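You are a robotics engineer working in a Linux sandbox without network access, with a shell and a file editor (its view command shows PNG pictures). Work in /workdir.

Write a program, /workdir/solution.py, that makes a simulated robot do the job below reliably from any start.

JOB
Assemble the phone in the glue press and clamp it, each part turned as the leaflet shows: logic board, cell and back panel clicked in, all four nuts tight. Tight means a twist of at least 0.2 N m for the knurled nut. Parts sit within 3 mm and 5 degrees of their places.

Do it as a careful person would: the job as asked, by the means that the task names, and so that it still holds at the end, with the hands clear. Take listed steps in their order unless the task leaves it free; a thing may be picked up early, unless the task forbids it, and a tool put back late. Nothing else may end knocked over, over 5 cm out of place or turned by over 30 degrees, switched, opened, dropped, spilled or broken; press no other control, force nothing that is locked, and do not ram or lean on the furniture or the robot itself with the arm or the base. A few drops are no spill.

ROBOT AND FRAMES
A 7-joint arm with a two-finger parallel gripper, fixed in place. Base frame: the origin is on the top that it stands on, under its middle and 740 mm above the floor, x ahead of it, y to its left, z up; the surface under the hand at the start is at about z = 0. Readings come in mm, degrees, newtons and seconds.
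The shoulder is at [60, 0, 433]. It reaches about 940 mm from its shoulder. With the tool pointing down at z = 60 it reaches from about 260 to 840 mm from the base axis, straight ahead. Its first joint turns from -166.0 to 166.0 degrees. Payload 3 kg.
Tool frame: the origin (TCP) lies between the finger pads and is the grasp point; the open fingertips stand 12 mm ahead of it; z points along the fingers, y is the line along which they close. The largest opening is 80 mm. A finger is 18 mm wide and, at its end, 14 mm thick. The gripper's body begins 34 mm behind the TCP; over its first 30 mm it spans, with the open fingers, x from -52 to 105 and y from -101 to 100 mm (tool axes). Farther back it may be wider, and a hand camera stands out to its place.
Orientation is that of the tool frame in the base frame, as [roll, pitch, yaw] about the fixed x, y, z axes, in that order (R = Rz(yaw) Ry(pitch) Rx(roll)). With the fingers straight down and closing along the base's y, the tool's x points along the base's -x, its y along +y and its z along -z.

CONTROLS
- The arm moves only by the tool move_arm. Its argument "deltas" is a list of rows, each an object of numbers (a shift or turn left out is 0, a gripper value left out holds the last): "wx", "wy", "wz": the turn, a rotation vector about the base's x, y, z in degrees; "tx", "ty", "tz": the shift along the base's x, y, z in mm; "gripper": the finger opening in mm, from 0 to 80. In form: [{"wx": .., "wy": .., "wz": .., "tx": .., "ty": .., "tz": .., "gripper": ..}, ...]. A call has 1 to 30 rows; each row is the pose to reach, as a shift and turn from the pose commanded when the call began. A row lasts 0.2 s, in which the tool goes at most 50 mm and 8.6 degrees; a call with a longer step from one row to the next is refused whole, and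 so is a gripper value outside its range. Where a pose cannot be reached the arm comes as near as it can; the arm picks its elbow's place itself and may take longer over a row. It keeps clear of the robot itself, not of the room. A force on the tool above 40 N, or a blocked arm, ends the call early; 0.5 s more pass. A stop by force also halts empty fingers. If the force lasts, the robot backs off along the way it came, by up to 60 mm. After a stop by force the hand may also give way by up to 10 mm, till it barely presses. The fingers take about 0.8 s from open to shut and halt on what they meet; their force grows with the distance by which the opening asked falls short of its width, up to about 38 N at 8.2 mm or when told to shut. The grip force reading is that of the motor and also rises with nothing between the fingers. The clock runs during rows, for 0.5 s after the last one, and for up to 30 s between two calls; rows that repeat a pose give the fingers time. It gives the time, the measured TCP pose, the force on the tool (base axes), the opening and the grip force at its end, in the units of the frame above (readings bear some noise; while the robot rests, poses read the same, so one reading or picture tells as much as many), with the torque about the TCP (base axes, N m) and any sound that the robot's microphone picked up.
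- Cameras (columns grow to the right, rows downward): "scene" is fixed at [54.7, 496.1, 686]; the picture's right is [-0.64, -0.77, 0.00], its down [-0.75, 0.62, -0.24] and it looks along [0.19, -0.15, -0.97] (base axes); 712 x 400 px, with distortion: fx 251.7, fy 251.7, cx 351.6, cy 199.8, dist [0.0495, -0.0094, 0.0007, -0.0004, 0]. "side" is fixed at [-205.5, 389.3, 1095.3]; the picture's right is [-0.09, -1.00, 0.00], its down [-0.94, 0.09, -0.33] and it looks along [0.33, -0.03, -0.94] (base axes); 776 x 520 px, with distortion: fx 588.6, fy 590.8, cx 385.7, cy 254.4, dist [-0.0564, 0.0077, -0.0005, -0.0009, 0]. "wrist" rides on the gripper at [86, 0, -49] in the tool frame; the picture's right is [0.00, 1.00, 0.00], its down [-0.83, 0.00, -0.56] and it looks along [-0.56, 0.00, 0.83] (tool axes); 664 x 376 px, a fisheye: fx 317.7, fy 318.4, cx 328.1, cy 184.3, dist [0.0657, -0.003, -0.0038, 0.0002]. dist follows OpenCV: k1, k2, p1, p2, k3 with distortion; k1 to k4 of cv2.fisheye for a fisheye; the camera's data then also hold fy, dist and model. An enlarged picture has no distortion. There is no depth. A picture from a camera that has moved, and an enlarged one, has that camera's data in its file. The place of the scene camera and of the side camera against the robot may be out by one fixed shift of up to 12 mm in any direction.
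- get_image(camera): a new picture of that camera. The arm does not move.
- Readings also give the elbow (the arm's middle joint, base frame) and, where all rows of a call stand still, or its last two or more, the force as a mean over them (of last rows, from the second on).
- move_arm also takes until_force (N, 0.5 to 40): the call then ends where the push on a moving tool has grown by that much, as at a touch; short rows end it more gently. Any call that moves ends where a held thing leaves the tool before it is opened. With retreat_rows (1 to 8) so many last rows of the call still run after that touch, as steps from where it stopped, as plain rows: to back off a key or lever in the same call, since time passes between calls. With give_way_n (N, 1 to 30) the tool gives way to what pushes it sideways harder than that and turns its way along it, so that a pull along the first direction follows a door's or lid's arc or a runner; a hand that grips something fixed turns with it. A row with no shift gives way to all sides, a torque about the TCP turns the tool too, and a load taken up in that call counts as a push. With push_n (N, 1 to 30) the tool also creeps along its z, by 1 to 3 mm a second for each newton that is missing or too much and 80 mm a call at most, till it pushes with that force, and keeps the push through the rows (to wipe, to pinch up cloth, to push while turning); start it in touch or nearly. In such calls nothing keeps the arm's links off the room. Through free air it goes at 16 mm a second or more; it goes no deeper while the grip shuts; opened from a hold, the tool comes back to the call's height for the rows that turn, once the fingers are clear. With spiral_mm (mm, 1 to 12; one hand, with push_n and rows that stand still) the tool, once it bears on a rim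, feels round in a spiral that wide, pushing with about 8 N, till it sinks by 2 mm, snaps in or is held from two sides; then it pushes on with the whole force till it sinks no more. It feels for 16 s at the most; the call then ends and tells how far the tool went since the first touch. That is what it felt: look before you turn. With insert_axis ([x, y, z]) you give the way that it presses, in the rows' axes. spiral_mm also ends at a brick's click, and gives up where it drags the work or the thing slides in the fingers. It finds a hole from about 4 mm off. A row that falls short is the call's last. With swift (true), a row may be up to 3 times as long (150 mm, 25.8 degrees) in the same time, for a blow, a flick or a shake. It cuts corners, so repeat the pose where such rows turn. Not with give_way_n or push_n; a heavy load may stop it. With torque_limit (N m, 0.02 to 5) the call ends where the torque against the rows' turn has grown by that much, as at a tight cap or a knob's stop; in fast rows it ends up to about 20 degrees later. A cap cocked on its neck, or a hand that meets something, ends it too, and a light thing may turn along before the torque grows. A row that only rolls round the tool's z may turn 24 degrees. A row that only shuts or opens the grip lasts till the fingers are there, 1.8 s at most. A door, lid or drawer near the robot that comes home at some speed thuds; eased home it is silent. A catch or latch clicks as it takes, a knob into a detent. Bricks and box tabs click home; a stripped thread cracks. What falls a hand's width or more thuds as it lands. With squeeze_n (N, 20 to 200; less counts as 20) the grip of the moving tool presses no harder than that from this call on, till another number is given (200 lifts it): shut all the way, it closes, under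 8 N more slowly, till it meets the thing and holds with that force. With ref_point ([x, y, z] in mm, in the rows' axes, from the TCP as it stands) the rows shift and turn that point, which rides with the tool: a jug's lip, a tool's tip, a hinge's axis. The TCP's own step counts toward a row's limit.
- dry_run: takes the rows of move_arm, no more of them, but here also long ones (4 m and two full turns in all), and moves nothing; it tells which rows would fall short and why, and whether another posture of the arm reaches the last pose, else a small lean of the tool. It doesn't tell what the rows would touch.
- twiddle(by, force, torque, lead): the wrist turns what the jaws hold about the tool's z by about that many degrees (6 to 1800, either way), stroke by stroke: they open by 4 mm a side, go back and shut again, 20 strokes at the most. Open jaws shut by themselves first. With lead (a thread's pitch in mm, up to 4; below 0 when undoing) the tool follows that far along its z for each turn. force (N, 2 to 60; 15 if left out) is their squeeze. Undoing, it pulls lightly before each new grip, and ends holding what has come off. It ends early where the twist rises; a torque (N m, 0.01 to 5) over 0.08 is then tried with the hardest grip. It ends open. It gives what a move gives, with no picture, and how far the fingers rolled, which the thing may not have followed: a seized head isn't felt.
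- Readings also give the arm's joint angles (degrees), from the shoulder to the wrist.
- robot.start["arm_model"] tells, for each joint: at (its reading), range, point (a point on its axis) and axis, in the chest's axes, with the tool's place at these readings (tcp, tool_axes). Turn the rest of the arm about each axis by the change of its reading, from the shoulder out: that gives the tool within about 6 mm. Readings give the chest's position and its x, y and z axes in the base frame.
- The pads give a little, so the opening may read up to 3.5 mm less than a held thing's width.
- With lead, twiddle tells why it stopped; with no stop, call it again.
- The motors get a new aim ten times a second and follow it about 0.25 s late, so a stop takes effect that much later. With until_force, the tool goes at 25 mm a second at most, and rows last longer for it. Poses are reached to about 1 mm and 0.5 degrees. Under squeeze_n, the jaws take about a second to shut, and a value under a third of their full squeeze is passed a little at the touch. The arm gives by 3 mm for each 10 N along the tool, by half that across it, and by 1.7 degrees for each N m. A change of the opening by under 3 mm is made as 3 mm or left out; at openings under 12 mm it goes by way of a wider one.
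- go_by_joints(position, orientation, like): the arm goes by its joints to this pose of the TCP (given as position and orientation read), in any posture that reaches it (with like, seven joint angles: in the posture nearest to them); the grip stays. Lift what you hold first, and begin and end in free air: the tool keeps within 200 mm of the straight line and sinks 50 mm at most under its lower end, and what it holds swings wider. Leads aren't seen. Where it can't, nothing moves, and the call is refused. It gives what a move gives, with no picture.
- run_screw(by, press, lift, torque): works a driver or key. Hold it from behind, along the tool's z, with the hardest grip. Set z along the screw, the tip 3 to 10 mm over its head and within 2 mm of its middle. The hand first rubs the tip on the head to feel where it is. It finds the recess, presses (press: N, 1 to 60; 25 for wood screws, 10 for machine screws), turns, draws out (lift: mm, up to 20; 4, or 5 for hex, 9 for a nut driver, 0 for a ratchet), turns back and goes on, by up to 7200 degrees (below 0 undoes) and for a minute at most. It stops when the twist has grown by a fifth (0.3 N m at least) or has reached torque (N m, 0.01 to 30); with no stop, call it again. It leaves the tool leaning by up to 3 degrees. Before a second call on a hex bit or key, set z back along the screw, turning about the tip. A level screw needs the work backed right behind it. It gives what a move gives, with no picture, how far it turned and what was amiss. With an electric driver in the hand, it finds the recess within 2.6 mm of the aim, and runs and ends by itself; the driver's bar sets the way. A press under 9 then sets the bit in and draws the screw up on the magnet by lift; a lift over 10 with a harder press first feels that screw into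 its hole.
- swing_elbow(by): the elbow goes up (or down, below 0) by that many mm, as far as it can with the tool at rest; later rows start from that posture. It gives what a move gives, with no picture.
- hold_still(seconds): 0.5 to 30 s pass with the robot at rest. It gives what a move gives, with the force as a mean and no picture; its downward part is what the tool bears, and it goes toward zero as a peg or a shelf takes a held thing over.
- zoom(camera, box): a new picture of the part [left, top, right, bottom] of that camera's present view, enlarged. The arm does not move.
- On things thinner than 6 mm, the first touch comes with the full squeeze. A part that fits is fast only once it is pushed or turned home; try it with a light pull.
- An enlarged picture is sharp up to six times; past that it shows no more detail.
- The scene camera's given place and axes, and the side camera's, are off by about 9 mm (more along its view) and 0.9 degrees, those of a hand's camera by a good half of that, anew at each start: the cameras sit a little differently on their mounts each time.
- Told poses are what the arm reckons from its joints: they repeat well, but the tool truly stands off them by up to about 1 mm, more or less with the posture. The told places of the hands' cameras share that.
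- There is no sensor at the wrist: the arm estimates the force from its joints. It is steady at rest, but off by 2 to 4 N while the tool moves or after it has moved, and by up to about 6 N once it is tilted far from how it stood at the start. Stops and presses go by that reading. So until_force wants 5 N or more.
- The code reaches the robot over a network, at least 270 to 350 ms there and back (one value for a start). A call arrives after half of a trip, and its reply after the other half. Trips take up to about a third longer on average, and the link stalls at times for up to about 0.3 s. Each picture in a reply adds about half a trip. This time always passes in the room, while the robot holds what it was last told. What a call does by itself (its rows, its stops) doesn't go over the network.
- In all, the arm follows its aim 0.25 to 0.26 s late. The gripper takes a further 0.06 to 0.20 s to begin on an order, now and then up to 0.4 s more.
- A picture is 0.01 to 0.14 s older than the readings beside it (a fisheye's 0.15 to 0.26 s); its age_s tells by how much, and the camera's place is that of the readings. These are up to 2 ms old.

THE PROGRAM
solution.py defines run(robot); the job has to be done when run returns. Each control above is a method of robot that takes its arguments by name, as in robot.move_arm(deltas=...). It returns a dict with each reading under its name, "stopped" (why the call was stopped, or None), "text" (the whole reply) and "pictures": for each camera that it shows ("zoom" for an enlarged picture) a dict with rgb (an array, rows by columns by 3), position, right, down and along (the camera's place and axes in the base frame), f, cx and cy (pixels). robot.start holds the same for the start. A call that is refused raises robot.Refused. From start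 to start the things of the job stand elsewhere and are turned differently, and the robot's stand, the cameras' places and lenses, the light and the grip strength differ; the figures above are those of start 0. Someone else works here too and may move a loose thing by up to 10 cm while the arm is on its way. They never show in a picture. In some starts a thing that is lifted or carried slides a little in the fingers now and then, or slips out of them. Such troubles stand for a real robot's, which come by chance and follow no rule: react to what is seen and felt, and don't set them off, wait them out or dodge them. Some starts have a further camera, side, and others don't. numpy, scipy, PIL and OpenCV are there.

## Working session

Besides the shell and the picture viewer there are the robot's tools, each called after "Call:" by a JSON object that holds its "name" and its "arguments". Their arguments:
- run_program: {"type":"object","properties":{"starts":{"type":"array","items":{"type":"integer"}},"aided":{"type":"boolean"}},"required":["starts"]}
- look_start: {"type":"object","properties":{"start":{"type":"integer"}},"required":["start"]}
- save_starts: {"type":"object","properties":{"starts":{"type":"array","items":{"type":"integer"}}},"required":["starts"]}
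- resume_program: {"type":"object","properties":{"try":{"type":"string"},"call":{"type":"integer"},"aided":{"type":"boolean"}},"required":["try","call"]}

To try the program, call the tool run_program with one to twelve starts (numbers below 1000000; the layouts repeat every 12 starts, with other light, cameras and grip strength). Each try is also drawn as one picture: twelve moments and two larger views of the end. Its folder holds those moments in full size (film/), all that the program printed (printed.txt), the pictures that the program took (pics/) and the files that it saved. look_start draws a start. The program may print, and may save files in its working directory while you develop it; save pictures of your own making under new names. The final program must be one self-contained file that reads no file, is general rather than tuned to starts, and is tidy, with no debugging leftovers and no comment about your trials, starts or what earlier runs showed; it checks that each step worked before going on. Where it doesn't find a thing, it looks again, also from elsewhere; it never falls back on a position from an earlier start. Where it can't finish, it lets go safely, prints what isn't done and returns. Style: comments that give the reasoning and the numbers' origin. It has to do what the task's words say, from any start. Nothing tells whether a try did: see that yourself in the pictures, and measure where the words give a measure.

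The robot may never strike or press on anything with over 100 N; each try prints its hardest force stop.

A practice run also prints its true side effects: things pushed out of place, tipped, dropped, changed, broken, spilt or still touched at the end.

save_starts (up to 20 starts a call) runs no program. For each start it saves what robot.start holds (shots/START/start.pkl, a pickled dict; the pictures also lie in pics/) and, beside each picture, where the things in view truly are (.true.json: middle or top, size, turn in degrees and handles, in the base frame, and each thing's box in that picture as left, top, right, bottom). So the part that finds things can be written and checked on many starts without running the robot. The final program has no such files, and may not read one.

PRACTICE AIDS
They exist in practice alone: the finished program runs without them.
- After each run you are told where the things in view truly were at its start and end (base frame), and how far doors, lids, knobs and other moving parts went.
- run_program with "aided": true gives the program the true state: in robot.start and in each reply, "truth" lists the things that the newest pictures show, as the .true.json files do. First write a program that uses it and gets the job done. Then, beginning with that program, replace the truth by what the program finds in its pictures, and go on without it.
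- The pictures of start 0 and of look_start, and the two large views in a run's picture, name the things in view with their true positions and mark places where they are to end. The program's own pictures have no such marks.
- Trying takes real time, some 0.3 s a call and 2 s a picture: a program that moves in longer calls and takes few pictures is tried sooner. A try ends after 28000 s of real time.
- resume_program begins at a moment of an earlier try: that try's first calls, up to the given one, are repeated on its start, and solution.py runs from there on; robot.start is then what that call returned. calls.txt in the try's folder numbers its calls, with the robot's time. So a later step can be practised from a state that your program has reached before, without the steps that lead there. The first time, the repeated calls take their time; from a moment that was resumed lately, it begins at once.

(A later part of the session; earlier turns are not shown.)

```bash
cd /workdir; cat src/a_*.py src/b_*.py src/c_*.py
```

```text
from collections import namedtuple
from functools import lru_cache

import cv2
import numpy as np
from scipy import fft
from scipy.optimize import least_squares
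from scipy.sparse.csgraph import dijkstra
from scipy.spatial.transform import Rotation

# ----------------------------------------------------------------------------
# Poses are 4 x 4 matrices; lengths are in mm and angles in degrees.
# ----------------------------------------------------------------------------

UP = np.array([0.0, 0.0, 1.0])


def pose(x=0.0, y=0.0, z=0.0, yaw=0.0):
    c, s = np.cos(np.radians(yaw)), np.sin(np.radians(yaw))
    return np.array([[c, -s, 0, x], [s, c, 0, y], [0, 0, 1, z], [0, 0, 0, 1.0]])


def twist(shift=(0, 0, 0), turn=(0, 0, 0)):
    """The pose made of a shift and a rotation vector."""
    m = np.eye(4)
    m[:3, :3] = cv2.Rodrigues(np.radians(np.asarray(turn, float)))[0]
    m[:3, 3] = shift
    return m


def inv(m):
    out = np.eye(4)
    out[:3, :3] = m[:3, :3].T
    out[:3, 3] = -m[:3, :3].T @ m[:3, 3]
    return out


def apply(m, points):
    return np.asarray(points, float) @ m[:3, :3].T + m[:3, 3]


def turn_between(a, b):
    """The rotation vector, in base axes, that turns pose a into pose b."""
    return Rotation.from_matrix(b[:3, :3] @ a[:3, :3].T).as_rotvec(degrees=True)


def shifted(m, shift):
    out = m.copy()
    out[:3, 3] += shift
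    return out


def yaw_of(m):
    return float(np.degrees(np.arctan2(m[1, 0] - m[0, 1], m[0, 0] + m[1, 1])))


def tilt_of(m):
    return float(np.degrees(np.arccos(np.clip(m[2, 2], -1, 1))))


def wrap(angle, period=360.0):
    return (angle + period / 2) % period - period / 2


def unit(v):
    return v / np.maximum(np.linalg.norm(v, axis=-1, keepdims=True), 1e-9)


def norm(v):
    return float(np.linalg.norm(v))
# ----------------------------------------------------------------------------
# Shapes: what a thing's edges are, and which of them an eye can see.
# ----------------------------------------------------------------------------


def rect(sx, sy, x=0.0, y=0.0, r=0.0):
    """A rectangle's outline, counter-clockwise, with corners rounded by r."""
    arc = np.radians([0, 30, 60, 90] if r else [0])
    return np.array([(x + i * (sx / 2 - r) + r * np.cos(a + k * np.pi / 2),
                      y + j * (sy / 2 - r) + r * np.sin(a + k * np.pi / 2))
                     for k, (i, j) in enumerate([(1, 1), (-1, 1), (-1, -1), (1, -1)]) for a in arc])


def circle(d, x=0.0, y=0.0, n=24):
    a = np.arange(n) * 2 * np.pi / n
    r = d / 2 * (1 + (np.pi / n) ** 2 / 3)      # the polygon then has the circle's mean radius
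    return np.c_[x + r * np.cos(a), y + r * np.sin(a)]


def at_height(outline, z):
    return np.c_[outline, np.full(len(outline), float(z))]


def skin(low, high, step):
    """Points all over the faces of a box."""
    ticks = [np.linspace(a, b, int((b - a) / step) + 2) for a, b in zip(low, high)]
    points = np.stack(np.meshgrid(*ticks), -1).reshape(-1, 3)
    return points[((points == low) | (points == high)).any(1)]


class Shape:
    """Upright convex prisms, and lines drawn on their faces."""

    def __init__(self):
        self.edges = []     # start, end, the two faces' normals, 1 if seen only as an outline
        self.solids = []    # planes (normal, offset) that bound each prism
        self.corners = []   # each prism's corners
        self.boxes = np.zeros((0, 2, 3))    # their least and greatest coordinates

    def line(self, outline, z, closed=True, facing=1.0):
        p = at_height(np.asarray(outline, float), z)
        for a, b in zip(p, np.roll(p, -1, 0) if closed else p[1:]):
            self.edges.append(np.r_[a, b, UP * facing, UP * facing, 0])
        return self

    def prism(self, outline, z0, z1, show="top side foot"):
        low, high = at_height(outline, z0), at_height(outline, z1)
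        along = np.roll(low, -1, 0) - low
        out = unit(np.cross(along, UP))
        for k in range(len(low)):
            j = (k + 1) % len(low)
            if "top" in show:
                self.edges.append(np.r_[high[k], high[j], UP, out[k], 0])
            if "foot" in show:
                self.edges.append(np.r_[low[k], low[j], -UP, out[k], 0])
            if "side" in show:
                self.edges.append(np.r_[low[k], high[k], out[k - 1], out[k], len(low) > 4])
        planes = np.vstack([np.c_[out, (out * low).sum(1)], [0, 0, 1, z1], [0, 0, -1, -z0]])
        return self._solid(planes, np.vstack([low, high]))

    def _solid(self, planes, corners):
        self.solids.append(planes)
        self.corners.append(corners)
        self.boxes = np.vstack([self.boxes, [[corners.min(0), corners.max(0)]]])
        return self

    def add(self, other, place=np.eye(4), edges=True):
        """Take in another shape, either whole or only as something that hides."""
        for s, corners in zip(other.solids, other.corners):
            n = s[:, :3] @ place[:3, :3].T
            self._solid(np.c_[n, s[:, 3] + n @ place[:3, 3]], apply(place, corners))
        if edges:
            e, turn = np.array(other.edges), place[:3, :3].T
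            self.edges += list(np.c_[apply(place, e[:, :3]), apply(place, e[:, 3:6]),
                                     e[:, 6:9] @ turn, e[:, 9:12] @ turn, e[:, 12]])
        return self

    @property
    def length(self):
        e = np.array(self.edges)
        return np.linalg.norm(e[:, 3:6] - e[:, :3], axis=1).sum()

    def _near(self, points, reach):
        """The solids whose boxes come within that reach of the points' box."""
        low, high = points.min(0) - reach, points.max(0) + reach
        return [self.solids[k] for k in np.flatnonzero(((self.boxes[:, 0] < high) & (self.boxes[:, 1] > low)).all(1))]

    def distance(self, points, most=15.0):
        """How far each point lies outside the solids, up to `most` (less than the true distance near corners)."""
        least = np.full(len(points), most)
        for s in self._near(points, most):
            least = np.minimum(least, (s[:, :3] @ points.T - s[:, 3:]).max(0))
        return least

    def hides(self, points, eye):
        hidden = np.zeros(len(points), bool)
        for s in self._near(np.vstack([points, eye]), 0):
            # Clip each line of sight by the solid, shrunk so that an edge does not hide itself.
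            depth = points @ s[:, :3].T - s[:, 3] + 0.05
            rate = (eye - points) @ s[:, :3].T
            t = -depth / np.where(np.abs(rate) < 1e-9, 1e-9, rate)
            hidden |= np.where(rate < 0, t, 0).max(1).clip(0) < np.where(rate >= 0, t, 1).min(1).clip(None, 1)
        return hidden

    def pick(self, eye, step):
        """Spots on the edges that the eye sees, as edge numbers and fractions of their lengths."""
        e = np.array(self.edges)
        to_eye = eye - (e[:, :3] + e[:, 3:6]) / 2
        first, second = (to_eye * e[:, 6:9]).sum(1) > 0, (to_eye * e[:, 9:12]).sum(1) > 0
        length = np.linalg.norm(e[:, 3:6] - e[:, :3], axis=1) * np.where(e[:, 12], first ^ second, first | second)
        ends = np.cumsum(length)
        spots = np.arange(step / 2, ends[-1], step)
        k = np.searchsorted(ends, spots)
        part = 1 - (ends[k] - spots) / length[k]
        keep = ~self.hides(self.spots(k, part)[0], eye)
        return k[keep], part[keep]

    def spots(self, k, part):
        e = np.array(self.edges)[k]
        along = e[:, 3:6] - e[:, :3]
        return e[:, :3] + along * part[:, None], unit(along)

    def seen(self, eye, step):
        """Points and directions of the visible edges."""
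        return self.spots(*self.pick(eye, step))


# ----------------------------------------------------------------------------
# Pictures, and fitting shapes to their edges.
# ----------------------------------------------------------------------------


def sample(image, uv):
    """The picture's values at any array of pixel places."""
    flat = uv.reshape(-1, 2).astype(np.float32)
    rows = -(-len(flat) // 1024) or 1           # cv2.remap takes under 32768 places a side
    grid = np.zeros((rows * 1024, 2), np.float32)
    grid[:len(flat)] = flat
    got = cv2.remap(image, grid.reshape(rows, 1024, 2), None, cv2.INTER_LINEAR, borderMode=cv2.BORDER_REPLICATE)
    return got.reshape(rows * 1024, -1)[:len(flat)].reshape(uv.shape[:-1] + image.shape[2:])


class View:
    """A picture with its camera. `fix` corrects the camera's told place, in its own axes."""

    def __init__(self, picture, fix=np.eye(4), hand=None):
        self.rgb = np.asarray(picture["rgb"])
        self.told = np.eye(4)
        axes = np.c_[picture["right"], picture["down"], picture["along"]]
        self.told[:3, :3] = Rotation.from_matrix(axes).as_matrix()
        self.told[:3, 3] = picture["position"]
        self.camera = self.told @ fix
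        self.f = np.array([picture["f"], picture.get("fy", picture["f"])])
        self.centre = np.array([picture["cx"], picture["cy"]])
        self.model, self.dist = picture.get("model"), picture.get("dist")
        self.size = np.array(self.rgb.shape[1::-1])
        self.hand = hand or Shape()         # the fingers and what they hold

    @property
    def eye(self):
        return self.camera[:3, 3]

    def project(self, points):
        c = apply(inv(self.camera), points)
        xy = c[..., :2] / np.maximum(c[..., 2:], 1e-3)
        r = np.linalg.norm(xy, axis=-1, keepdims=True) + 1e-9
        if self.model == "fisheye":
            t, k = np.arctan(r), self.dist
            xy = xy / r * t * (1 + k[0] * t ** 2 + k[1] * t ** 4 + k[2] * t ** 6 + k[3] * t ** 8)
        elif self.model:
            k1, k2, p1, p2, k3 = self.dist
            r2, x, y = np.minimum(r, 2.2) ** 2, xy[..., :1], xy[..., 1:]    # the series folds back far out
            xy = xy * (1 + k1 * r2 + k2 * r2 ** 2 + k3 * r2 ** 3) + (r < 2.2) * np.concatenate(
                [2 * p1 * x * y + p2 * (r2 + 2 * x * x), p1 * (r2 + 2 * y * y) + 2 * p2 * x * y], -1)
        return xy * self.f + self.centre

    def inside(self, uv, margin=2):
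        return ((uv >= margin) & (uv <= self.size - 1 - margin)).all(-1)

    def shows(self, points, screen=None, margin=2):
        seen = self.inside(self.project(points), margin) & ~self.hand.hides(points, self.eye)
        return seen if screen is None else seen & ~screen.hides(points, self.eye)

    def scale(self, point):
        """Pixels to a millimetre at that point."""
        return self.f[0] / norm(point - self.eye)

    def field(self):
        """The middle and the width of a square on the table that takes in an undistorted picture."""
        rays = np.c_[(rect(*self.size) + self.size / 2 - self.centre) / self.f, np.ones(4)] @ self.camera[:3, :3].T
        rays = unit(rays)
        corners = self.eye[:2] + rays[:, :2] * self.eye[2] / np.maximum(-rays[:, 2:], 0.6)
        return (corners.max(0) + corners.min(0)) / 2, np.ptp(corners, axis=0).max()

    @lru_cache(maxsize=10)
    def tones(self, blur):
        """Log colours: in them an edge is as strong in shade as in light."""
        return np.log(cv2.GaussianBlur(self.rgb.astype(np.float32), (0, 0), blur) + 40)

    def normals(self, points, directions):
        uv = self.project(points)
        along = unit(self.project(points + 0.2 * directions) - uv)
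        return uv, np.stack([-along[..., 1], along[..., 0]], -1)

    def find_edges(self, points, directions, reach):
        """For each edge point, the likeliest edge within `reach` pixels across it: place, normal, weight."""
        uv, n = self.normals(points, directions)
        blur = 0.8 if reach < 5 else 1.4
        steps = np.arange(-np.ceil(reach) - 1, np.ceil(reach) + 1.1, 0.5)
        side = np.stack([n[:, 1], -n[:, 0]], -1)
        lanes = sum(sample(self.tones(blur), (uv + k * side)[:, None] + steps[:, None] * n[:, None])
                    for k in (-1.5, 0, 1.5)) / 3
        slope = np.linalg.norm(lanes[:, 2:] - lanes[:, :-2], axis=2) * blur
        left, mid, right = slope[:, :-2], slope[:, 1:-1], slope[:, 2:]
        # Of the clear peaks, prefer the near one: a thin part shows two edges side by side.
        worth = mid / (mid + 0.03) * ((mid >= left) & (mid > right)) / (1 + (steps[2:-2] / reach) ** 2 * 1.5)
        rows, k = np.arange(len(uv)), worth.argmax(1)
        a, b, c = left[rows, k], mid[rows, k], right[rows, k]
        offset = steps[2:-2][k] + 0.25 * (a - c) / np.minimum(a - 2 * b + c, -1e-9)
        weight = (b / (b + 0.03)) ** 2 * (worth[rows, k] > 0) * self.inside(uv, reach + 2)
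        return uv + n * np.where(weight > 0, offset, 0)[:, None], n, weight
def descend(shape, guess, views, spread, reaches, screen, start):
    """From `start`, find the edges within each reach in turn, and move the shape onto them by least squares."""
    # Each picture's told place is steady to about 0.1 mm, so the views may shift against each other by that.
    prior = np.r_[spread[:3], np.radians(spread[3:]), np.full(3 * len(views), 0.12)]
    x = np.r_[apply(inv(guess), start[:3, 3]), np.radians(turn_between(np.eye(4), inv(guess) @ start)),
              np.zeros(3 * len(views))]
    own = x[6:].reshape(-1, 3)
    place, support = start, 0.0
    for reach in reaches:
        found = []
        for view, off in zip(views, own):
            scale = view.scale(place[:3, 3])
            points, along = shape.seen(apply(inv(place), view.eye), max(shape.length / 900, 3 / scale))
            keep = view.shows(apply(place, points), screen, 6)
            points, along, pixels = points[keep], along[keep] @ place[:3, :3].T, max(2.5, reach * scale)
            found.append((points, pixels) + view.find_edges(apply(place, points) + off, along, pixels))
        if sum(len(f[0]) for f in found) < 12:
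            return place, 0.0
        for _ in range(3):
            normal, pull, hits = np.diag(prior ** -2.0), -x / prior ** 2, []
            for k, (view, (points, pixels, uv, n, weight)) in enumerate(zip(views, found)):
                p = apply(place, points) + own[k]
                seen = view.project(p)
                miss = ((uv - seen) * n).sum(1)
                g = np.stack([((view.project(p + 0.01 * e) - seen) * n).sum(1) / 0.01 for e in np.eye(3)], 1)
                rows = np.zeros((len(p), len(x)))
                rows[:, :6] = np.c_[g @ guess[:3, :3], np.cross(p - place[:3, 3], g) @ guess[:3, :3]]
                rows[:, 6 + 3 * k:9 + 3 * k] = g
                # An edge is found to 0.4 px and known to 0.05 mm; neighbours err alike, so 40 count at most.
                noise = 0.4 ** 2 + (0.05 * view.scale(place[:3, 3])) ** 2
                w = weight / (1 + (4 * miss / pixels) ** 2) / noise / max(1, len(p) / 40)
                normal += rows.T @ (rows * w[:, None])
                pull += rows.T @ (w * miss)
                hits.append(np.minimum(1, 2 * weight) * (miss ** 2 < 6 * noise))
            x += np.linalg.solve(normal, pull)
            place = guess @ twist(x[:3], np.degrees(x[3:6]))
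            support = float(np.concatenate(hits).mean())
    return place, support


def fit(shape, guess, views, spread, screen=None, enough=0.8, tries=8):
    """The pose at which the shape's edges lie on those in the pictures, and the share of them that do.

    spread: how far off the guess may be, as standard deviations along and about its own axes.
    screen: a shape, in the base frame, that hides parts of this one; each view brings its own fingers.
    Edges that run side by side can trap the fit, so it starts anew nearby till the share is enough.
    """
    spread, dice = np.array(spread, float), np.random.default_rng(0)
    reaches = [r for r in (6, 4, 3, 2) if r <= 1.5 * spread[:3].max()] + [1.5, 1, 0.6, 0.4]
    best = descend(shape, guess, views, spread, reaches, screen, guess)
    for k in range(tries - 1):
        if best[1] >= enough:
            break
        # By turns: anywhere about the best pose, or nearer or farther along the line of sight.
        jolt = dice.normal(size=6) * spread * 0.6
        if k % 2 == 0:
            sight = unit(apply(inv(best[0]), views[0].eye))
            jolt = np.r_[sight / norm(sight / spread[:3]) * (0.8 if k % 4 else -0.8), 0, 0, 0]
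        start = (best[0] if k < 4 else guess) @ twist(jolt[:3], jolt[3:])
        best = max(best, descend(shape, guess, views, spread, reaches[len(reaches) > 5:], screen, start),
                   key=lambda found: found[1])
    return best


def calibrate(views, places):
    """The camera's error on its mount, and the press's pose, from where the press seemed to be in each view."""
    corners = at_height(rect(150, 100), 20)
    seen = [apply(inv(view.camera) @ place, corners) for view, place in zip(views, places)]
    first = pose(*places[0][:2, 3], 0, yaw_of(places[0]))

    def misses(x):
        press = apply(first @ twist(x[6:9], x[9:]), corners)
        apart = [apply(view.told @ twist(x[:3], x[3:6]), s) - press for view, s in zip(views, seen)]
        # The mount is off by some 5 mm and 0.5 degrees, and the press stands level on the table.
        return np.r_[np.ravel(apart) / 0.5, x / (5, 5, 5, 0.5, 0.5, 0.5, 50, 50, 0.5, 0.1, 0.1, 10)]

    best = least_squares(misses, np.zeros(12), loss="soft_l1")
    return twist(best.x[:3], best.x[3:6]), first @ twist(best.x[6:9], best.x[9:]), np.abs(best.fun[:-12]).max() * 0.5
```

```bash
cd /workdir; cat src/d_*.py src/e_*.py
```

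```text
# ----------------------------------------------------------------------------
# The things. Their sizes are measured from close pictures. Each has its origin in
# the middle of its underside, and its axes are those of the press once it is built
# in: x along the phone, away from the arrow.
# ----------------------------------------------------------------------------

CORNERS = [(-1, 1), (1, -1), (-1, -1), (1, 1)]      # crosswise, the order in which one tightens a clamp
STUDS = [(38 * i, 47 * j) for i, j in CORNERS]
BASE_TOP, PAD_TOP, GUIDE_TOP, STUD_TOP = 12.0, 15.0, 30.4, 58.6
FLOOR, RIM = PAD_TOP + 3.0, PAD_TOP + 8.0           # of the chassis in the press
TRAY_TOP, RAIL_TOP = 8.0, 16.0                      # the parts are laid out on rails, on two trays


def block(sx, sy, height, r=0.0):
    return Shape().prism(rect(sx, sy, r=r), 0, height)


def press_shape():
    s = Shape().prism(rect(189.4, 129.4), 0, BASE_TOP, "top").prism(rect(124, 58), BASE_TOP, PAD_TOP, "top")
    s.line([(-72.5, -12.4), (-72.5, 12.4), (-89.8, 0)], BASE_TOP)
    bevel = GUIDE_TOP - 1.6                         # the guides lead in by 1.5 mm
    for i in (1, -1):
        s.prism(rect(3.7, 69.2, i * 65.8), BASE_TOP, GUIDE_TOP, "top")
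        s.prism(rect(5.2, 69.2, i * 65), BASE_TOP, bevel, "")
        s.line([(i * 62.4, -29.4), (i * 62.4, 29.4)], bevel, False)
    for i, j in CORNERS:
        s.prism(rect(12.1, 3.7, i * 56.35, j * 32.75), BASE_TOP, GUIDE_TOP, "")
        s.line(np.array([(62.4, 34.6), (50.3, 34.6), (50.3, 30.9), (62.4, 30.9)]) * (i, j), GUIDE_TOP, False)
        s.prism(rect(12.1, 5.2, i * 56.35, j * 32), BASE_TOP, bevel, "")
        s.line([(i * 62.4, j * 29.4), (i * 50.3, j * 29.4)], bevel, False)
        s.line(circle(7.6, 86 * i, 56 * j, 12), BASE_TOP + 1.5)
    for x, y in STUDS:
        s.prism(circle(6, x, y, 12), BASE_TOP, 35.7, "").prism(circle(6, x, y, 12), 35.7, STUD_TOP - 1, "side foot")
        s.line(circle(4, x, y, 12), STUD_TOP)
    return s


def chassis_shape():
    s = Shape().prism(rect(124, 58, r=4), 0, 3, "foot").line(rect(124, 58, r=4), 8).line(rect(120, 54), 8)
    for i in (1, -1):
        s.prism(rect(2, 54, i * 61), 3, 8, "").prism(rect(120, 2, 0, i * 28), 3, 8, "")
    for rib in (rect(1.5, 54, -25.25), rect(1.5, 54, 40.85), rect(34, 1.5, -43, 12.25),
                rect(18.4, 1.5, 50.8, -5.25), rect(1.5, 14, -45.3, 20)):
        s.prism(rib, 3, 5.3, "top")
    return s.line(rect(56.5, 12.2, 8), 3)


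def board_shape(sx, sy, hole, chips):
    s = block(sx, sy, 2.1)
    for outline, top in chips:
        s.prism(outline, 2.1, top)
    for i, j in CORNERS:
        s.line(circle(3.5, hole[0] * i, hole[1] * j, 12), 2.1)
    return s


class Kind:
    """What is known of a kind of thing.

    paint: patches (outline, colour) of its top, the most telling one first.
    period: the turn after which it looks the same again; 0 for a round thing.
    bites: how far below its top the fingertips may take it, the best first. A board is taken under its chips.
    """

    def __init__(self, name, shape, paint, period, bites=(), count=1):
        self.name, self.shape, self.paint = name, shape, paint
        self.period, self.bites, self.count = period, bites, count
        corners = np.array(shape.edges)[:, :6].reshape(-1, 3)
        self.size = np.r_[2 * corners[:, :2].max(0), corners[:, 2].max()]
        self.radius = np.hypot(*corners[:, :2].T).max()
        self.top = self.size[2]
        outline = rect(*self.size[:2]) if period else circle(self.size[0], n=12)
        self.solid = Shape().prism(outline, 0, self.top)        # what the fingers keep clear of
        self.skin = skin(self.size * (-0.5, -0.5, 0), self.size * (0.5, 0.5, 1), 5)


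# Colours as the wrist camera shows them in plain light; only hue and saturation are used.
GREY, BLUE, GREEN, TEAL = (128, 128, 128), (55, 85, 135), (60, 105, 75), (58, 150, 143)
RED, ORANGE, YELLOW, BEIGE = (170, 62, 56), (215, 135, 70), (160, 130, 60), (170, 163, 137)

PRESS = Kind("press", press_shape(), [(rect(110, 44), BLUE), (rect(5, 8, -77), YELLOW), (rect(12, 90, 81), GREY)], 360)
PRESS.top = PAD_TOP - 1         # it is known by its base and pad, not by its studs
CHASSIS = Kind("chassis", chassis_shape(), [(rect(50, 8, 8), ORANGE), (rect(50, 12, 8, 17), GREY),
                                            (rect(50, 12, 8, -17), GREY)], 360, (5, 3))
CHASSIS.solid = CHASSIS.shape   # the fingers may reach into it
CAMERA = Kind("camera", block(12.8, 12.8, 3.7).prism(circle(10), 3.7, 4.9).line(circle(5.4), 4.9),
              [(rect(1.5, 1.5, 4.9 * i, 4.9 * j), YELLOW) for i, j in CORNERS] + [(rect(6, 6), GREY)], 90, (3.5, 2.5))
BUZZER = Kind("buzzer", block(17.2, 12.8, 4.4).line(rect(10, 8), 4.5), [(rect(15, 11), GREY)], 180, (2.8, 1.8))
SPEAKER = Kind("speaker", block(17.1, 19.8, 4.6).line(rect(10.4, 14.2, r=5.15), 4.6),
               [(rect(1.5, 17, 7 * i), RED) for i in (1, -1)] + [(rect(6, 8), GREY)], 180, (3, 2))
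PORT = Kind("port board", board_shape(17.1, 30.3, (6.1, 12.4), [(rect(8, 10, -3, 7), 4.2), (rect(7, 8, 3.5, -10), 3.8)]),
            [(rect(5, 14, 5, 3), BLUE), (rect(5, 10, -4.5, -5), BLUE), (rect(5, 7, -3, 7), GREY),
             (rect(4, 5, 3.5, -10), GREY)], 360, (4.1, 3.6))
LOGIC = Kind("logic board",
             board_shape(32.8, 37.3, (14, 16), [(rect(15.2, 24, -7.2, -4), 4), (rect(8.6, 20, 9.6, 6), 4.35)]),
             [(rect(12, 6, -4, 14), GREEN), (rect(8, 8, 7, -11), GREEN), (rect(12, 20, -7.2, -4), GREY),
              (rect(5, 16, 9.6, 6), ORANGE)], 360, (4.2, 3.7))
CELL = Kind("cell", block(63.4, 52.8, 4.5).line([(-25.4, -26.4), (-25.4, 26.4)], 4.5, False),
            [(rect(3, 46, -28.5), YELLOW), (rect(50, 46, 3), GREY)], 360, (2.8, 1.8))
PANEL = Kind("back panel", block(124, 58, 1.5, 4).line(circle(13, -53.3, 20), 1.5).line(circle(9.5, -53.3, 20), 1.5),
             [(rect(86, 50), TEAL), (rect(5, 5, 53.3, -20), TEAL), (rect(5, 5, -53.3, 20), GREY)], 360, (3.5, 2, 0.9))
PLATE = Kind("pressure plate", Shape().prism(rect(123, 57, r=4), 0, 3, "foot").prism(rect(123, 57, r=4), 3, 10),
             [(rect(112, 48), BEIGE)], 180, (7, 4))
SLEEVE = Kind("sleeve", Shape().prism(circle(15), 0, 22.5, "side foot").line(circle(14), 23).line(circle(7.2), 23),
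              [(rect(9, 9), GREY)], 0, (10, 6), 4)
BAR = Kind("bar", block(20, 118, 10, 3).line(circle(7.2, 0, 47), 10).line(circle(7.2, 0, -47), 10),
           [(rect(14, 80), RED)], 180, (6.5, 4), 2)
NUT = Kind("nut", Shape().prism(circle(14), 0, 5, "side foot").prism(circle(25.5), 5, 12, "side foot")
           .line(circle(22.9), 13).line(circle(6.5), 13),
           [(rect(4, 12, 7 * i), YELLOW) for i in (1, -1)], 0, (4.2, 3), 4)
# The most telling looks first: a plain grey thing is easily seen in a detail of another.
KINDS = [PANEL, CHASSIS, PLATE, CELL, BAR, LOGIC, PORT, SPEAKER, CAMERA, NUT, SLEEVE, BUZZER]

# The leaflet's steps: each kind with its seat in the press. A nut slides on till its thread takes, 6.9 mm down.
STEPS = ([(CHASSIS, pose(0, 0, PAD_TOP)),
          (CAMERA, pose(-53, 20, FLOOR)), (BUZZER, pose(-35.25, 20, FLOOR)),
          (SPEAKER, pose(50.8, -16.5, FLOOR)), (PORT, pose(50.8, 11.25, FLOOR)),
          (LOGIC, pose(-43, -7.75, FLOOR)), (CELL, pose(7.8, 0, FLOOR)),
          (PANEL, pose(0, 0, RIM + 0.4)), (PLATE, pose(0, 0, RIM + 2))]
         + [(SLEEVE, pose(x, y, BASE_TOP)) for x, y in STUDS]
         + [(BAR, pose(x, 0, BASE_TOP + SLEEVE.top)) for x in (-38, 38)]
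         + [(NUT, pose(x, y, STUD_TOP - 6.9)) for x, y in STUDS])
LOOSE_FITS, CLICK_FITS = (CAMERA, BUZZER, SPEAKER, PORT), (LOGIC, CELL, PANEL)
# ----------------------------------------------------------------------------
# The arm: its geometry, and the calls that move it.
# ----------------------------------------------------------------------------

TIP = 12.0      # the fingertips stand this far ahead of the TCP
MOUNT = np.array([[0, -0.8269, -0.5624, 86], [1, 0, 0, 0], [0, -0.5624, 0.8269, -48.6], [0, 0, 0, 1]])


def hand(at, yaw, pitch=0.0, roll=0.0):
    """A tool pose with the fingers down and the camera's side toward yaw; pitch swings the fingers that way."""
    return pose(*at, yaw) @ np.diag([1.0, -1, -1, 1]) @ twist(turn=(0, pitch, 0)) @ twist(turn=(roll, 0, 0))


def jaw_middle(gap):
    """The jaws' middle wanders along the tool's y as they open, as pictures of the fingers show."""
    return -0.018 * gap


def between(a, b, share):
    m = twist(turn=turn_between(a, b) * share) @ a
    m[:3, 3] = a[:3, 3] + (b[:3, 3] - a[:3, 3]) * share
    return m


def finger_screen(gap):
    """The fingers in the tool frame, a little oversize, as something that hides."""
    s = Shape()
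    for i in (1, -1):
        for thick, z0, z1 in ((15.5, -7, 12.5), (27, -34, -7)):
            s.prism(rect(19.5, thick + 1, 0, jaw_middle(gap) + i * (gap / 2 + thick / 2 - 0.5)), z0, z1, "")
    return s


class Arm:
    def __init__(self, robot):
        self.robot = robot
        self.fix = np.eye(4)            # of the wrist camera on its mount
        self.lens = View(robot.start["pictures"]["wrist"])
        self.snaps = 0                  # clicks heard so far
        self.note(robot.start)
        self.aim = self.tcp             # the pose last commanded: rows count from it

    def note(self, reply):
        self.reply = reply
        self.tcp = np.eye(4)
        self.tcp[:3, :3] = Rotation.from_euler("xyz", reply["orientation"], degrees=True).as_matrix()
        self.tcp[:3, 3] = reply["position"]
        self.joints = np.array(reply["joint angles"], float)
        self.gap = reply["finger_gap"]
        self.snaps += any(line.startswith("heard") and "snap" in line for line in reply["text"].splitlines())
        return reply

    def rows(self, poses):
        return [dict(zip(("tx", "ty", "tz", "wx", "wy", "wz"),
                         np.r_[p[:3, 3] - self.aim[:3, 3], turn_between(self.aim, p)].tolist())) for p in poses]

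    def move(self, *goals, step=45.0, turn=8.0, gap=None, rest=1, **options):
        """Go through the poses in straight lines, so many mm and degrees a row. True if the arm got to the last."""
        path = [self.aim]
        for goal in goals:
            last = path[-1]
            n = int(max(norm(goal[:3, 3] - last[:3, 3]) / step, norm(turn_between(last, goal)) / turn)) + 1
            path += [between(last, goal, (k + 1) / n) for k in range(n)]
        path = path[1:] + [path[-1]] * rest
        while path:
            part, path = path[:30], path[30:]
            rows = [row if gap is None else dict(row, gripper=float(gap)) for row in self.rows(part)]
            reply = self.note(self.robot.move_arm(deltas=rows, **options))
            if reply["stopped"] or "out of reach" in reply["text"]:
                self.aim = self.tcp
                return False
            self.aim = part[-1]
        return True

    def grip(self, gap):
        return self.move(self.aim, gap=gap)

    def feel(self, goal, step, force=7.0):
        """Go toward the goal; True if something is touched first. The force is noisy, so a touch has to repeat."""
        last = None
        for _ in range(6):
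            if self.move(goal, step=step, until_force=force):
                return False
            if last is not None and norm(self.tcp[:3, 3] - last) < 0.7:
                break
            last, step = self.tcp[:3, 3], min(step, 1.5)
        return True

    def settle(self, goal, back, within):
        """Come to the goal more exactly than one move does; True if something is touched first.

        The joints stick, so each new try, aimed off by what the last one missed, starts from 3 mm back.
        """
        aim = goal
        for tries in range(5):
            if tries:
                self.move(shifted(aim, 3 * unit(back)), rest=0)
            if self.feel(aim, 2):
                return True
            miss = self.tcp[:3, 3] - goal[:3, 3]
            if norm(miss) < within:
                break
            aim = shifted(aim, -0.8 * miss)
        return False

    def go_by_joints(self, goal, like):
        try:
            self.note(self.robot.go_by_joints(
                position=goal[:3, 3].tolist(), like=np.asarray(like, float).tolist(),
                orientation=Rotation.from_matrix(goal[:3, :3]).as_euler("xyz", degrees=True).tolist()))
        except self.robot.Refused:
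            return False
        there = not self.reply["stopped"] and norm(self.tcp[:3, 3] - goal[:3, 3]) < 3
        self.aim = goal if there else self.tcp
        return there

    def look(self, point, field):
        """An enlarged picture from the wrist camera that takes in `field` mm round the point."""
        self.lens.camera = self.tcp @ MOUNT @ self.fix
        half = np.clip(field / 2 * self.lens.scale(point), self.lens.size[0] / 12, 200)    # sharp up to six times
        middle = np.clip(self.lens.project(np.asarray(point, float)), (half, 20), self.lens.size - (half, 20))
        box = np.r_[middle - (half, 20), middle + (half, 20)]
        picture = self.robot.zoom(camera="wrist", box=[int(b) for b in box])["pictures"]["zoom"]
        return View(picture, self.fix, Shape().add(finger_screen(self.gap), self.tcp, False))
```

```bash
cd /workdir; cat src/f_*.py src/g_*.py
```

```text
# ----------------------------------------------------------------------------
# Searching a picture for a kind of thing.
# ----------------------------------------------------------------------------


def chroma(rgb):
    """Colours as complex numbers: the angle is the hue, the size the saturation."""
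    r, g, b = np.moveaxis(np.asarray(rgb, np.float32), -1, 0)
    return (r - (g + b) / 2 + 0.866j * (g - b)) / (r + g + b + 40)


def likeness(seen, colour):
    """How well chromas fit a paint, 0 to 1. Glare pales a colour, and a cast shifts it by up to 0.05."""
    want = complex(chroma(colour))
    if abs(want) < 0.01:
        return np.exp(-np.abs(seen / 0.12) ** 2)
    turned = seen * abs(want) / want
    pale = np.maximum(0.55 * abs(want) - turned.real, 0) / (0.03 + 0.12 * abs(want))
    loud = np.maximum(turned.real - 2 * abs(want), 0) / 0.05
    return np.exp(-pale ** 2 - loud ** 2 - (turned.imag / (0.05 + 0.3 * np.abs(turned.real))) ** 2)


def patch_points(outline):
    low, high = outline.min(0), outline.max(0)
    return np.stack(np.meshgrid(*np.linspace(low, high, 6).T), -1).reshape(-1, 2)


def paint_match(kind, place, view, screen=None):
    """How well the picture shows the thing's colours where it is thought to be; None if it can't tell."""
    marks = []
    for outline, colour in kind.paint:
        points = apply(place, at_height(patch_points(outline), kind.top - 0.5))
        points = points[view.shows(points, screen)]
        if len(points) > 8:
            marks.append(likeness(chroma(sample(view.rgb, view.project(points))), colour).mean())
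    return float(np.exp(np.log(np.array(marks) + 0.05).mean()) / 1.05) if marks else None


def edge_field(tones):
    """Per pixel, the edge's doubled direction as a complex number whose size nears 1 for a clear edge."""
    gx, gy = (cv2.Sobel(tones, cv2.CV_32F, *order) / 8 for order in ((1, 0), (0, 1)))
    strength = (gx * gx + gy * gy).sum(2) + 0.02 ** 2
    field = np.dstack([(gx * gx - gy * gy).sum(2) / strength, 2 * (gx * gy).sum(2) / strength])
    return cv2.GaussianBlur(field, (0, 0), 0.7).view(np.complex64)[..., 0]


def from_above(view, middle, extent, height, cell):
    """The picture redrawn on a level square: the pixels' places, their tones, and which of them it shows."""
    ticks = np.arange(-extent / 2, extent / 2, cell)
    grid = np.dstack(np.meshgrid(middle[0] + ticks, middle[1] + ticks, [height]))
    uv = view.project(grid)
    blur = round(max(0.6, 0.5 * cell * view.scale(np.r_[middle[:2], height])), 1)
    return grid, cv2.GaussianBlur(sample(view.tones(blur), uv), (0, 0), 0.5), view.inside(uv)


def peaks(score, apart, most, least):
    score = score.copy()
    for _ in range(most):
        row, column = np.unravel_index(score.argmax(), score.shape)
        if score[row, column] < least:
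            return
        yield float(score[row, column]), (row, column)
        cv2.circle(score, (int(column), int(row)), int(apart), 0, -1)


def search(kind, view, middle, extent, level, most=4):
    """Scores and poses of likely upright things at about that level, in a square round the middle.

    The picture is redrawn in the plane of the thing's top, and where it has the thing's main
    colour it is matched with the thing's edges at every turn.
    """
    cell = np.clip(kind.radius / 20, 0.7, 4)        # mm to a pixel: each thing is drawn at about one size
    half = int(kind.radius / cell) + 2
    grid, tones, shown = from_above(view, middle, extent, level + kind.top, cell)
    outline, colour = kind.paint[0]
    coloured = cv2.GaussianBlur(np.float32(likeness(chroma(np.exp(tones) - 40), colour) * shown), (0, 0), 0.8)
    coloured = cv2.dilate(coloured, np.ones((2 * int(norm(outline.mean(0)) / cell) + 3,) * 2, np.uint8))
    rows, columns = np.nonzero(coloured > 0.3)
    if not len(rows):
        return []
    crop = np.s_[max(rows.min() - half, 0):rows.max() + half, max(columns.min() - half, 0):columns.max() + half]
    grid, coloured, field = grid[crop], coloured[crop], edge_field(tones[crop]) * shown[crop]
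    padded = [fft.next_fast_len(n + half) for n in field.shape]
    spectrum = fft.fft2(field, padded)
    points, along = kind.shape.seen(UP * 1e5, cell / 2)
    flat = np.abs(points[:, 2] - kind.top) < (5.5 if kind is CHASSIS else 3)
    edges, normals = points[flat, :2] @ (1, 1j) / cell, -(along[flat, :2] @ (1, 1j)) ** 2
    best, best_yaw = np.zeros(field.shape), np.zeros(field.shape)
    for yaw in np.arange(0, kind.period or 1, min(10, 130 / half)):      # the rim moves by 2.3 pixels a step
        turn = np.exp(1j * np.radians(yaw))
        kernel = np.zeros(padded, np.complex64)
        np.add.at(kernel, (np.rint((edges * turn).imag).astype(int), np.rint((edges * turn).real).astype(int)),
                  normals * turn ** 2 / len(edges))
        score = fft.ifft2(spectrum * fft.fft2(kernel).conj()).real[:len(best), :best.shape[1]]
        best_yaw[score > best] = yaw
        best = np.maximum(best, score)
    return [(score, pose(*grid[at][:2], level, best_yaw[at]))
            for score, at in peaks(best * coloured, 0.6 * min(kind.size[:2]) / cell, most, 0.15)]


def find_leaflet(view, press):
    """The leaflet's pose, by its four edges, and how clear the faintest of them is. It faces the press's +y side."""
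    field = edge_field(view.tones(2.5)).view(np.float32).reshape(*view.rgb.shape[:2], 2)
    share = np.linspace(-0.45, 0.45, 16)[:, None]
    middles = np.array([(0, 0, 0), (0, 0, 306), (-210, 0, 153), (210, 0, 153)], float)[:, None]
    along = np.array([(420, 0, 0), (420, 0, 0), (0, 0, 306), (0, 0, 306)], float)[:, None]
    shifts = np.dstack(np.meshgrid(np.arange(-160, 160, 4), np.arange(120, 300, 4), [0])).reshape(-1, 1, 1, 3)
    best = (0, None)
    for yaw in np.arange(-25, 25.1, 1.5):
        leaning = pose(yaw=yaw) @ SHEET
        points = apply(press, apply(leaning, middles + share * along) + shifts)
        uv, n = view.normals(points, unit(along) @ (press @ leaning)[:3, :3].T)
        seen = sample(field, uv)
        edges = ((seen[..., 0] * (n[..., 0] ** 2 - n[..., 1] ** 2) + 2 * seen[..., 1] * n[..., 0] * n[..., 1])
                 * view.inside(uv)).mean(2)
        score = edges.mean(1) + edges.min(1)
        k = score.argmax()
        best = max(best, (score[k] / 2, press @ pose(*shifts[k, 0, 0], yaw)), key=lambda b: b[0])
    return best


def find_press(view, middle, extent):
    """The press's pose, either way round, and the share of its edges that the picture bears out."""
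    found = [fit(PRESS.shape, place, [view], (5, 5, 8, 0.5, 0.5, 1.5), enough=0.9, tries=12)
             for score, place in search(PRESS, view, middle, extent, 0, 2) if score > 0.25]
    return surest(found + [(None, 0.0)])


def surest(found):
    return max(found, key=lambda f: f[1])


def judge(kind, guess, views, screen, spread, tries):
    """The pose that the edges give, and how sure that is by edges and colours, 0 to 1."""
    place, support = fit(kind.shape, guess, views, spread, screen, 0.8, tries)
    paints = [m for m in (paint_match(kind, place, view, screen) for view in views) if m is not None]
    return place, support * max(paints, default=0.5) ** 0.5       # glare can wash out any one view


def upright(kind, place):
    middle = UP * kind.top / 2
    return pose(*(apply(place, middle) - middle), yaw_of(place))


def examine(kind, guess, views, screen, enough=0.7):
    """The pose of a thing near the guess and how sure that is. Short of enough, it may be tipped."""
    views = [view for view in views if view.shows(apply(guess, [(0, 0, kind.top)]), screen, 10)[0]]
    if not views:
        return guess, 0.0
    middle, loose = UP * kind.top / 2, (3, 3, 4, 10, 10, 5)
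    best = judge(kind, upright(kind, guess), views, screen, (3, 3, 5, 1, 1, 4), 4)
    if kind.period == 360:
        best = surest([best, judge(kind, upright(kind, best[0]) @ pose(yaw=180), views, screen, (3, 3, 5, 1, 1, 4), 4)])
    if 0.12 < best[1] < enough or tilt_of(guess) > 5:
        starts = [guess] + [upright(kind, best[0]) @ twist(middle, pose(yaw=yaw)[:3, 0] * tip) @ twist(-middle)
                            for tip in ((15,) if kind.period else (22, 48)) for yaw in range(0, 360, 45)]
        tipped = surest(judge(kind, start, views, screen, loose, 1) for start in starts)
        tipped = surest([tipped, judge(kind, tipped[0], views, screen, loose, 5)])
        if tipped[1] > best[1] + 0.08:
            return tipped
    return best


def sightings(kind, views, screen, wanted, doubt, levels):
    """The likeliest places of so many things of the kind. doubt(place) lowers the score of a place."""
    hits = [(place, score * doubt(place)) for view in views for level in levels
            for score, place in search(kind, view, *view.field(), level, kind.count + 3)
            if view.shows(apply(place, [(0, 0, kind.top)]), screen, 10)[0]]
    found = []
    for guess, score in sorted(hits, key=lambda hit: -hit[1]):
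        if score < 0.2 or len(found) == wanted + 4 or sum(sure > 0.6 for _, sure in found) == wanted:
            break
        if all(norm(guess[:2, 3] - place[:2, 3]) > 0.6 * min(kind.size[:2]) for place, _ in found):
            place, sure = examine(kind, guess, views, screen, 0.55 if len(found) < wanted else 0)
            found.append((place, sure * score ** 0.5))
    return [place for place, sure in sorted(found, key=lambda f: -f[1])[:wanted] if sure > 0.25]


def is_bare(view, spot, radius):
    """Whether the picture shows no edge within the radius."""
    grid, tones, _ = from_above(view, spot, 2 * radius, 0, 2)
    within = np.linalg.norm(grid - spot, axis=2) < radius
    return view.shows(grid[within]).all() and np.abs(edge_field(tones))[within].max() < 0.3
# ----------------------------------------------------------------------------
# Where the arm can go: its joints' limits, and what stands in the room.
# ----------------------------------------------------------------------------


class Chain:
    """The arm's kinematics, for many postures at once."""

    def __init__(self, start):
        model, chest, tool = start["arm_model"], np.eye(4), np.eye(4)
        chest[:3, :3], chest[:3, 3] = np.transpose(start["chest axes"]), start["chest position"]
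        tool[:3, :3], tool[:3, 3] = Rotation.from_matrix(np.transpose(model["tool_axes"])).as_matrix(), model["tcp"]
        self.tool, self.points = chest @ tool, apply(chest, model["point"])
        self.axes = unit(np.array(model["axis"]) @ chest[:3, :3].T)
        self.at = np.array(model["at"], float)
        self.low, self.high = np.array(model["range"], float).T
        self.shoulder = self.points[0]
        self.spins = np.zeros((7, 4, 4))        # each joint's turn is the exponential of its spin
        for spin, point, axis in zip(self.spins, self.points, self.axes):
            spin[:3, :3], spin[:3, 3] = np.cross(np.eye(3), axis), np.cross(point, axis)

    def forward(self, joints):
        """The tool's poses, and a point and the direction of each joint's axis."""
        m = np.tile(np.eye(4), (len(joints), 1, 1))
        points, axes = [], []
        for point, axis, k, angle in zip(self.points, self.axes, self.spins, np.radians(joints - self.at).T):
            points.append(m[:, :3, :3] @ point + m[:, :3, 3])
            axes.append(m[:, :3, :3] @ axis)
            m = m @ (np.eye(4) + np.sin(angle)[:, None, None] * k + (1 - np.cos(angle))[:, None, None] * (k @ k))
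        return m @ self.tool, np.stack(points, 1), np.stack(axes, 1)

    def guess(self, goals):
        """Postures with the elbow up, from which the goals are near."""
        out = goals[:, :2, 3] - 200 * goals[:, :2, 2] - self.shoulder[:2]
        bearing = np.degrees(np.arctan2(out[:, 1], out[:, 0]))
        yaw = np.degrees(np.arctan2(-goals[:, 0, 1], goals[:, 1, 1]))       # of the camera's side, reversed
        middle = (self.low[6] + self.high[6]) / 2
        joints = np.tile([0.0, 35, 0, 120, 0, 25, 0], (len(goals), 1))
        joints[:, 0], joints[:, 6] = bearing, wrap(bearing - yaw - middle) + middle
        return joints

    def solve(self, goals, seeds=None):
        """Postures for the goals by damped least squares, and which of them get there."""
        goals = np.array(goals)
        joints = self.guess(goals) if seeds is None else np.array(np.broadcast_to(seeds, (len(goals), 7)), float)
        low, high = self.low + 2, self.high - 2
        ease = np.array([1, 1, 0.02, 1, 1, 1, 1])       # joint 3 swings the elbow aside
        busy = np.arange(len(goals))
        for _ in range(40):
            tool, points, axes = self.forward(joints[busy])
            miss = np.c_[(goals[busy, :3, 3] - tool[:, :3, 3]) / 300,
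                         Rotation.from_matrix(goals[busy, :3, :3] @ tool[:, :3, :3].transpose(0, 2, 1)).as_rotvec()]
            rates = np.dstack([np.cross(axes, tool[:, None, :3, 3] - points) / 300, axes])
            off = np.abs(miss).max(1) > 1e-3
            busy, miss, rates = busy[off], miss[off], rates[off]
            if not len(busy):
                break
            now, free = joints[busy], np.tile(ease, (len(busy), 1))
            for _ in range(2):      # the second time without the joints that push against their ends
                eased = rates * free[..., None]
                step = eased @ np.linalg.solve(rates.transpose(0, 2, 1) @ eased + 4e-4 * np.eye(6), miss[..., None])
                step = np.degrees(step[..., 0])
                free = ease * ~((now <= low) & (step < 0) | (now >= high) & (step > 0))
            joints[busy] = np.clip(now + step / np.maximum(1, np.abs(step).max(1, keepdims=True) / 25), low, high)
        return joints, ~np.isin(np.arange(len(goals)), busy)

    def strain(self, joints):
        """A cost for postures near a joint's end, with the elbow swung aside or with the wrist turned over."""
        room = np.minimum(joints - self.low, self.high - joints)
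        ends = (np.maximum(0, 1 - room / [20, 10, 20, 12, 20, 12, 30]) ** 2).sum(-1)
        return 4 * ends + np.abs(joints[..., 2]) / 30 + 3 * (np.abs(joints[..., 4]) > 100)

    def balls(self, joints):
        """Middles and radii of balls that take in the forearm and the wrist."""
        tool, points, axes = (a[0] for a in self.forward(np.array([joints])))
        middles = np.vstack([points[4] - np.outer([0, 80, 160, 240], axes[4]), points[4] + np.outer([-60, 60], axes[5]),
                             apply(tool, [(0, 0, -240), (0, 0, -195), (0, 0, -150), (55, 0, -125)])])
        return middles, np.array([55, 60, 60, 60, 50, 50, 45, 50, 48, 35.0])


def finger_skin():
    """A finger with its pad at y = 0: 14 mm thick at the tip, 26 mm from 35 mm behind it."""
    points = skin((-9, 0, -34), (9, 20, TIP), 2.5)
    return points * np.c_[np.interp(points[:, 2], (-23, TIP), (10.5 / 9, 1)),
                          np.interp(points[:, 2], (-23, TIP), (26.4 / 20, 14.3 / 20)), np.ones(len(points))]


FINGER = finger_skin()
# The palm, the housing behind it, a lump on its back, and the camera on its bracket, as touches on the table show them.
BODY = [skin((-32, -101, -34), (32, 101, -34), 5), skin((-32, -101, -100), (32, 101, -34), 12),
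        skin((-52, -40, -100), (-32, 40, -45), 6),
        np.vstack([skin((32, -18, -80), (96, 18, -47), 6), skin((96, -18, -85), (107, 18, -56), 6)])]


def stand_shape():
    """The robot's own mount: a plate on a foot, the arm's column with the 10 to 20 mm it keeps clear, and a post."""
    s = Shape().prism(rect(335, 347, -20.5, 46.5), 0, 100, "")
    s.prism(circle(165, 60, 0, 12), 100, 520, "").prism(circle(185, 60, 0, 12), 100, 240, "")
    s.prism(rect(150, 190, -15), 100, 240, "")
    return s.prism(circle(100, -150, 175, 8), 100, 1200, "")


SHEET = twist((0, 0, 2.6), (-28.8, 0, 0))       # the leaflet, 420 x 306 mm, leans back so on its easel
LEAFLET = Shape().add(Shape().prism(rect(420, 2, 0, 1), 0, 306), SHEET)
WALL = Shape().prism(rect(4000, 1000, 0, 940), 0, 2000)         # the table ends some 460 mm behind the press


def easel_shape(spare):
    """The leaflet's board and the strut behind it."""
    strut = Shape().prism(np.array([(0, 0), (180, 0), (180, 270), (148, 270)]), -170, 170)
    board = Shape().prism(rect(420 + 2 * spare, 8 + 2 * spare, 0, 4), -spare, 306 + spare)
    return Shape().add(board, SHEET, False).add(strut, twist(turn=np.full(3, 120 / 3 ** 0.5)), False)


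class Thing:
    def __init__(self, kind, place):
        self.kind, self.place = kind, place
        self.seat = None        # its place in the press, once it is built in
        self.turned = 0.0       # degrees, of a nut on its stud

    @property
    def middle(self):
        return apply(self.place, (0, 0, self.kind.top / 2))


class Room:
    def __init__(self, start):
        self.chain = Chain(start)
        self.stand = stand_shape()
        self.beyond = Shape()       # the leaflet and the wall behind it, once found
        self.press = None
        self.things = []

    def of(self, kind):
        return [thing for thing in self.things if thing.kind is kind]

    def set_leaflet(self, place, spare):
        self.beyond = Shape().add(easel_shape(spare), place, False).add(WALL, self.press, False)

    def set_press(self, place):
        self.press = place
        for thing in self.things:
            if thing.seat is not None:
                thing.place = place @ thing.seat

    def walls(self):
        return Shape().add(self.stand, edges=False).add(self.beyond, edges=False)

    def screen(self, *without):
        """All that stands on the table."""
        s = self.walls()
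        if self.press is not None and PRESS not in without:
            s.add(PRESS.shape, self.press, False)
        for thing in self.things:
            if thing not in without:
                s.add(thing.kind.solid, thing.place, False)
        return s

    def obstacles(self, without=None, floor=TRAY_TOP):
        """The same with the table. That counts as high as the trays, or as the leaflet till it is found."""
        return self.screen(without).prism(rect(4000, 4000), -100, floor - 0.5 if self.beyond.solids else 300, "")

    def slacks(self, obstacles, tool, gap, joints, load=None, most=15.0):
        """The room round each part of the hand, a load (points in the tool frame) and the forearm, up to `most`.

        The farther from the fingertips, the more is kept spare.
        """
        for side in (1, -1):
            finger = tool @ twist((0, jaw_middle(gap) + side * gap / 2, 0), (0, 0, 90 - 90 * side))
            yield obstacles.distance(apply(finger, FINGER), most).min()
        for part in BODY:
            yield obstacles.distance(apply(tool, part), most + 1.5).min() - 1.5
        if load is not None:
            yield obstacles.distance(apply(tool, load), most).min()
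        middles, radii = self.chain.balls(joints)
        yield (obstacles.distance(middles, most + 65) - radii).min() - 5

    def is_free(self, obstacles, tool, gap, joints, spare, load=None):
        return all(slack >= spare for slack in self.slacks(obstacles, tool, gap, joints, load, max(spare, 0) + 1))
```

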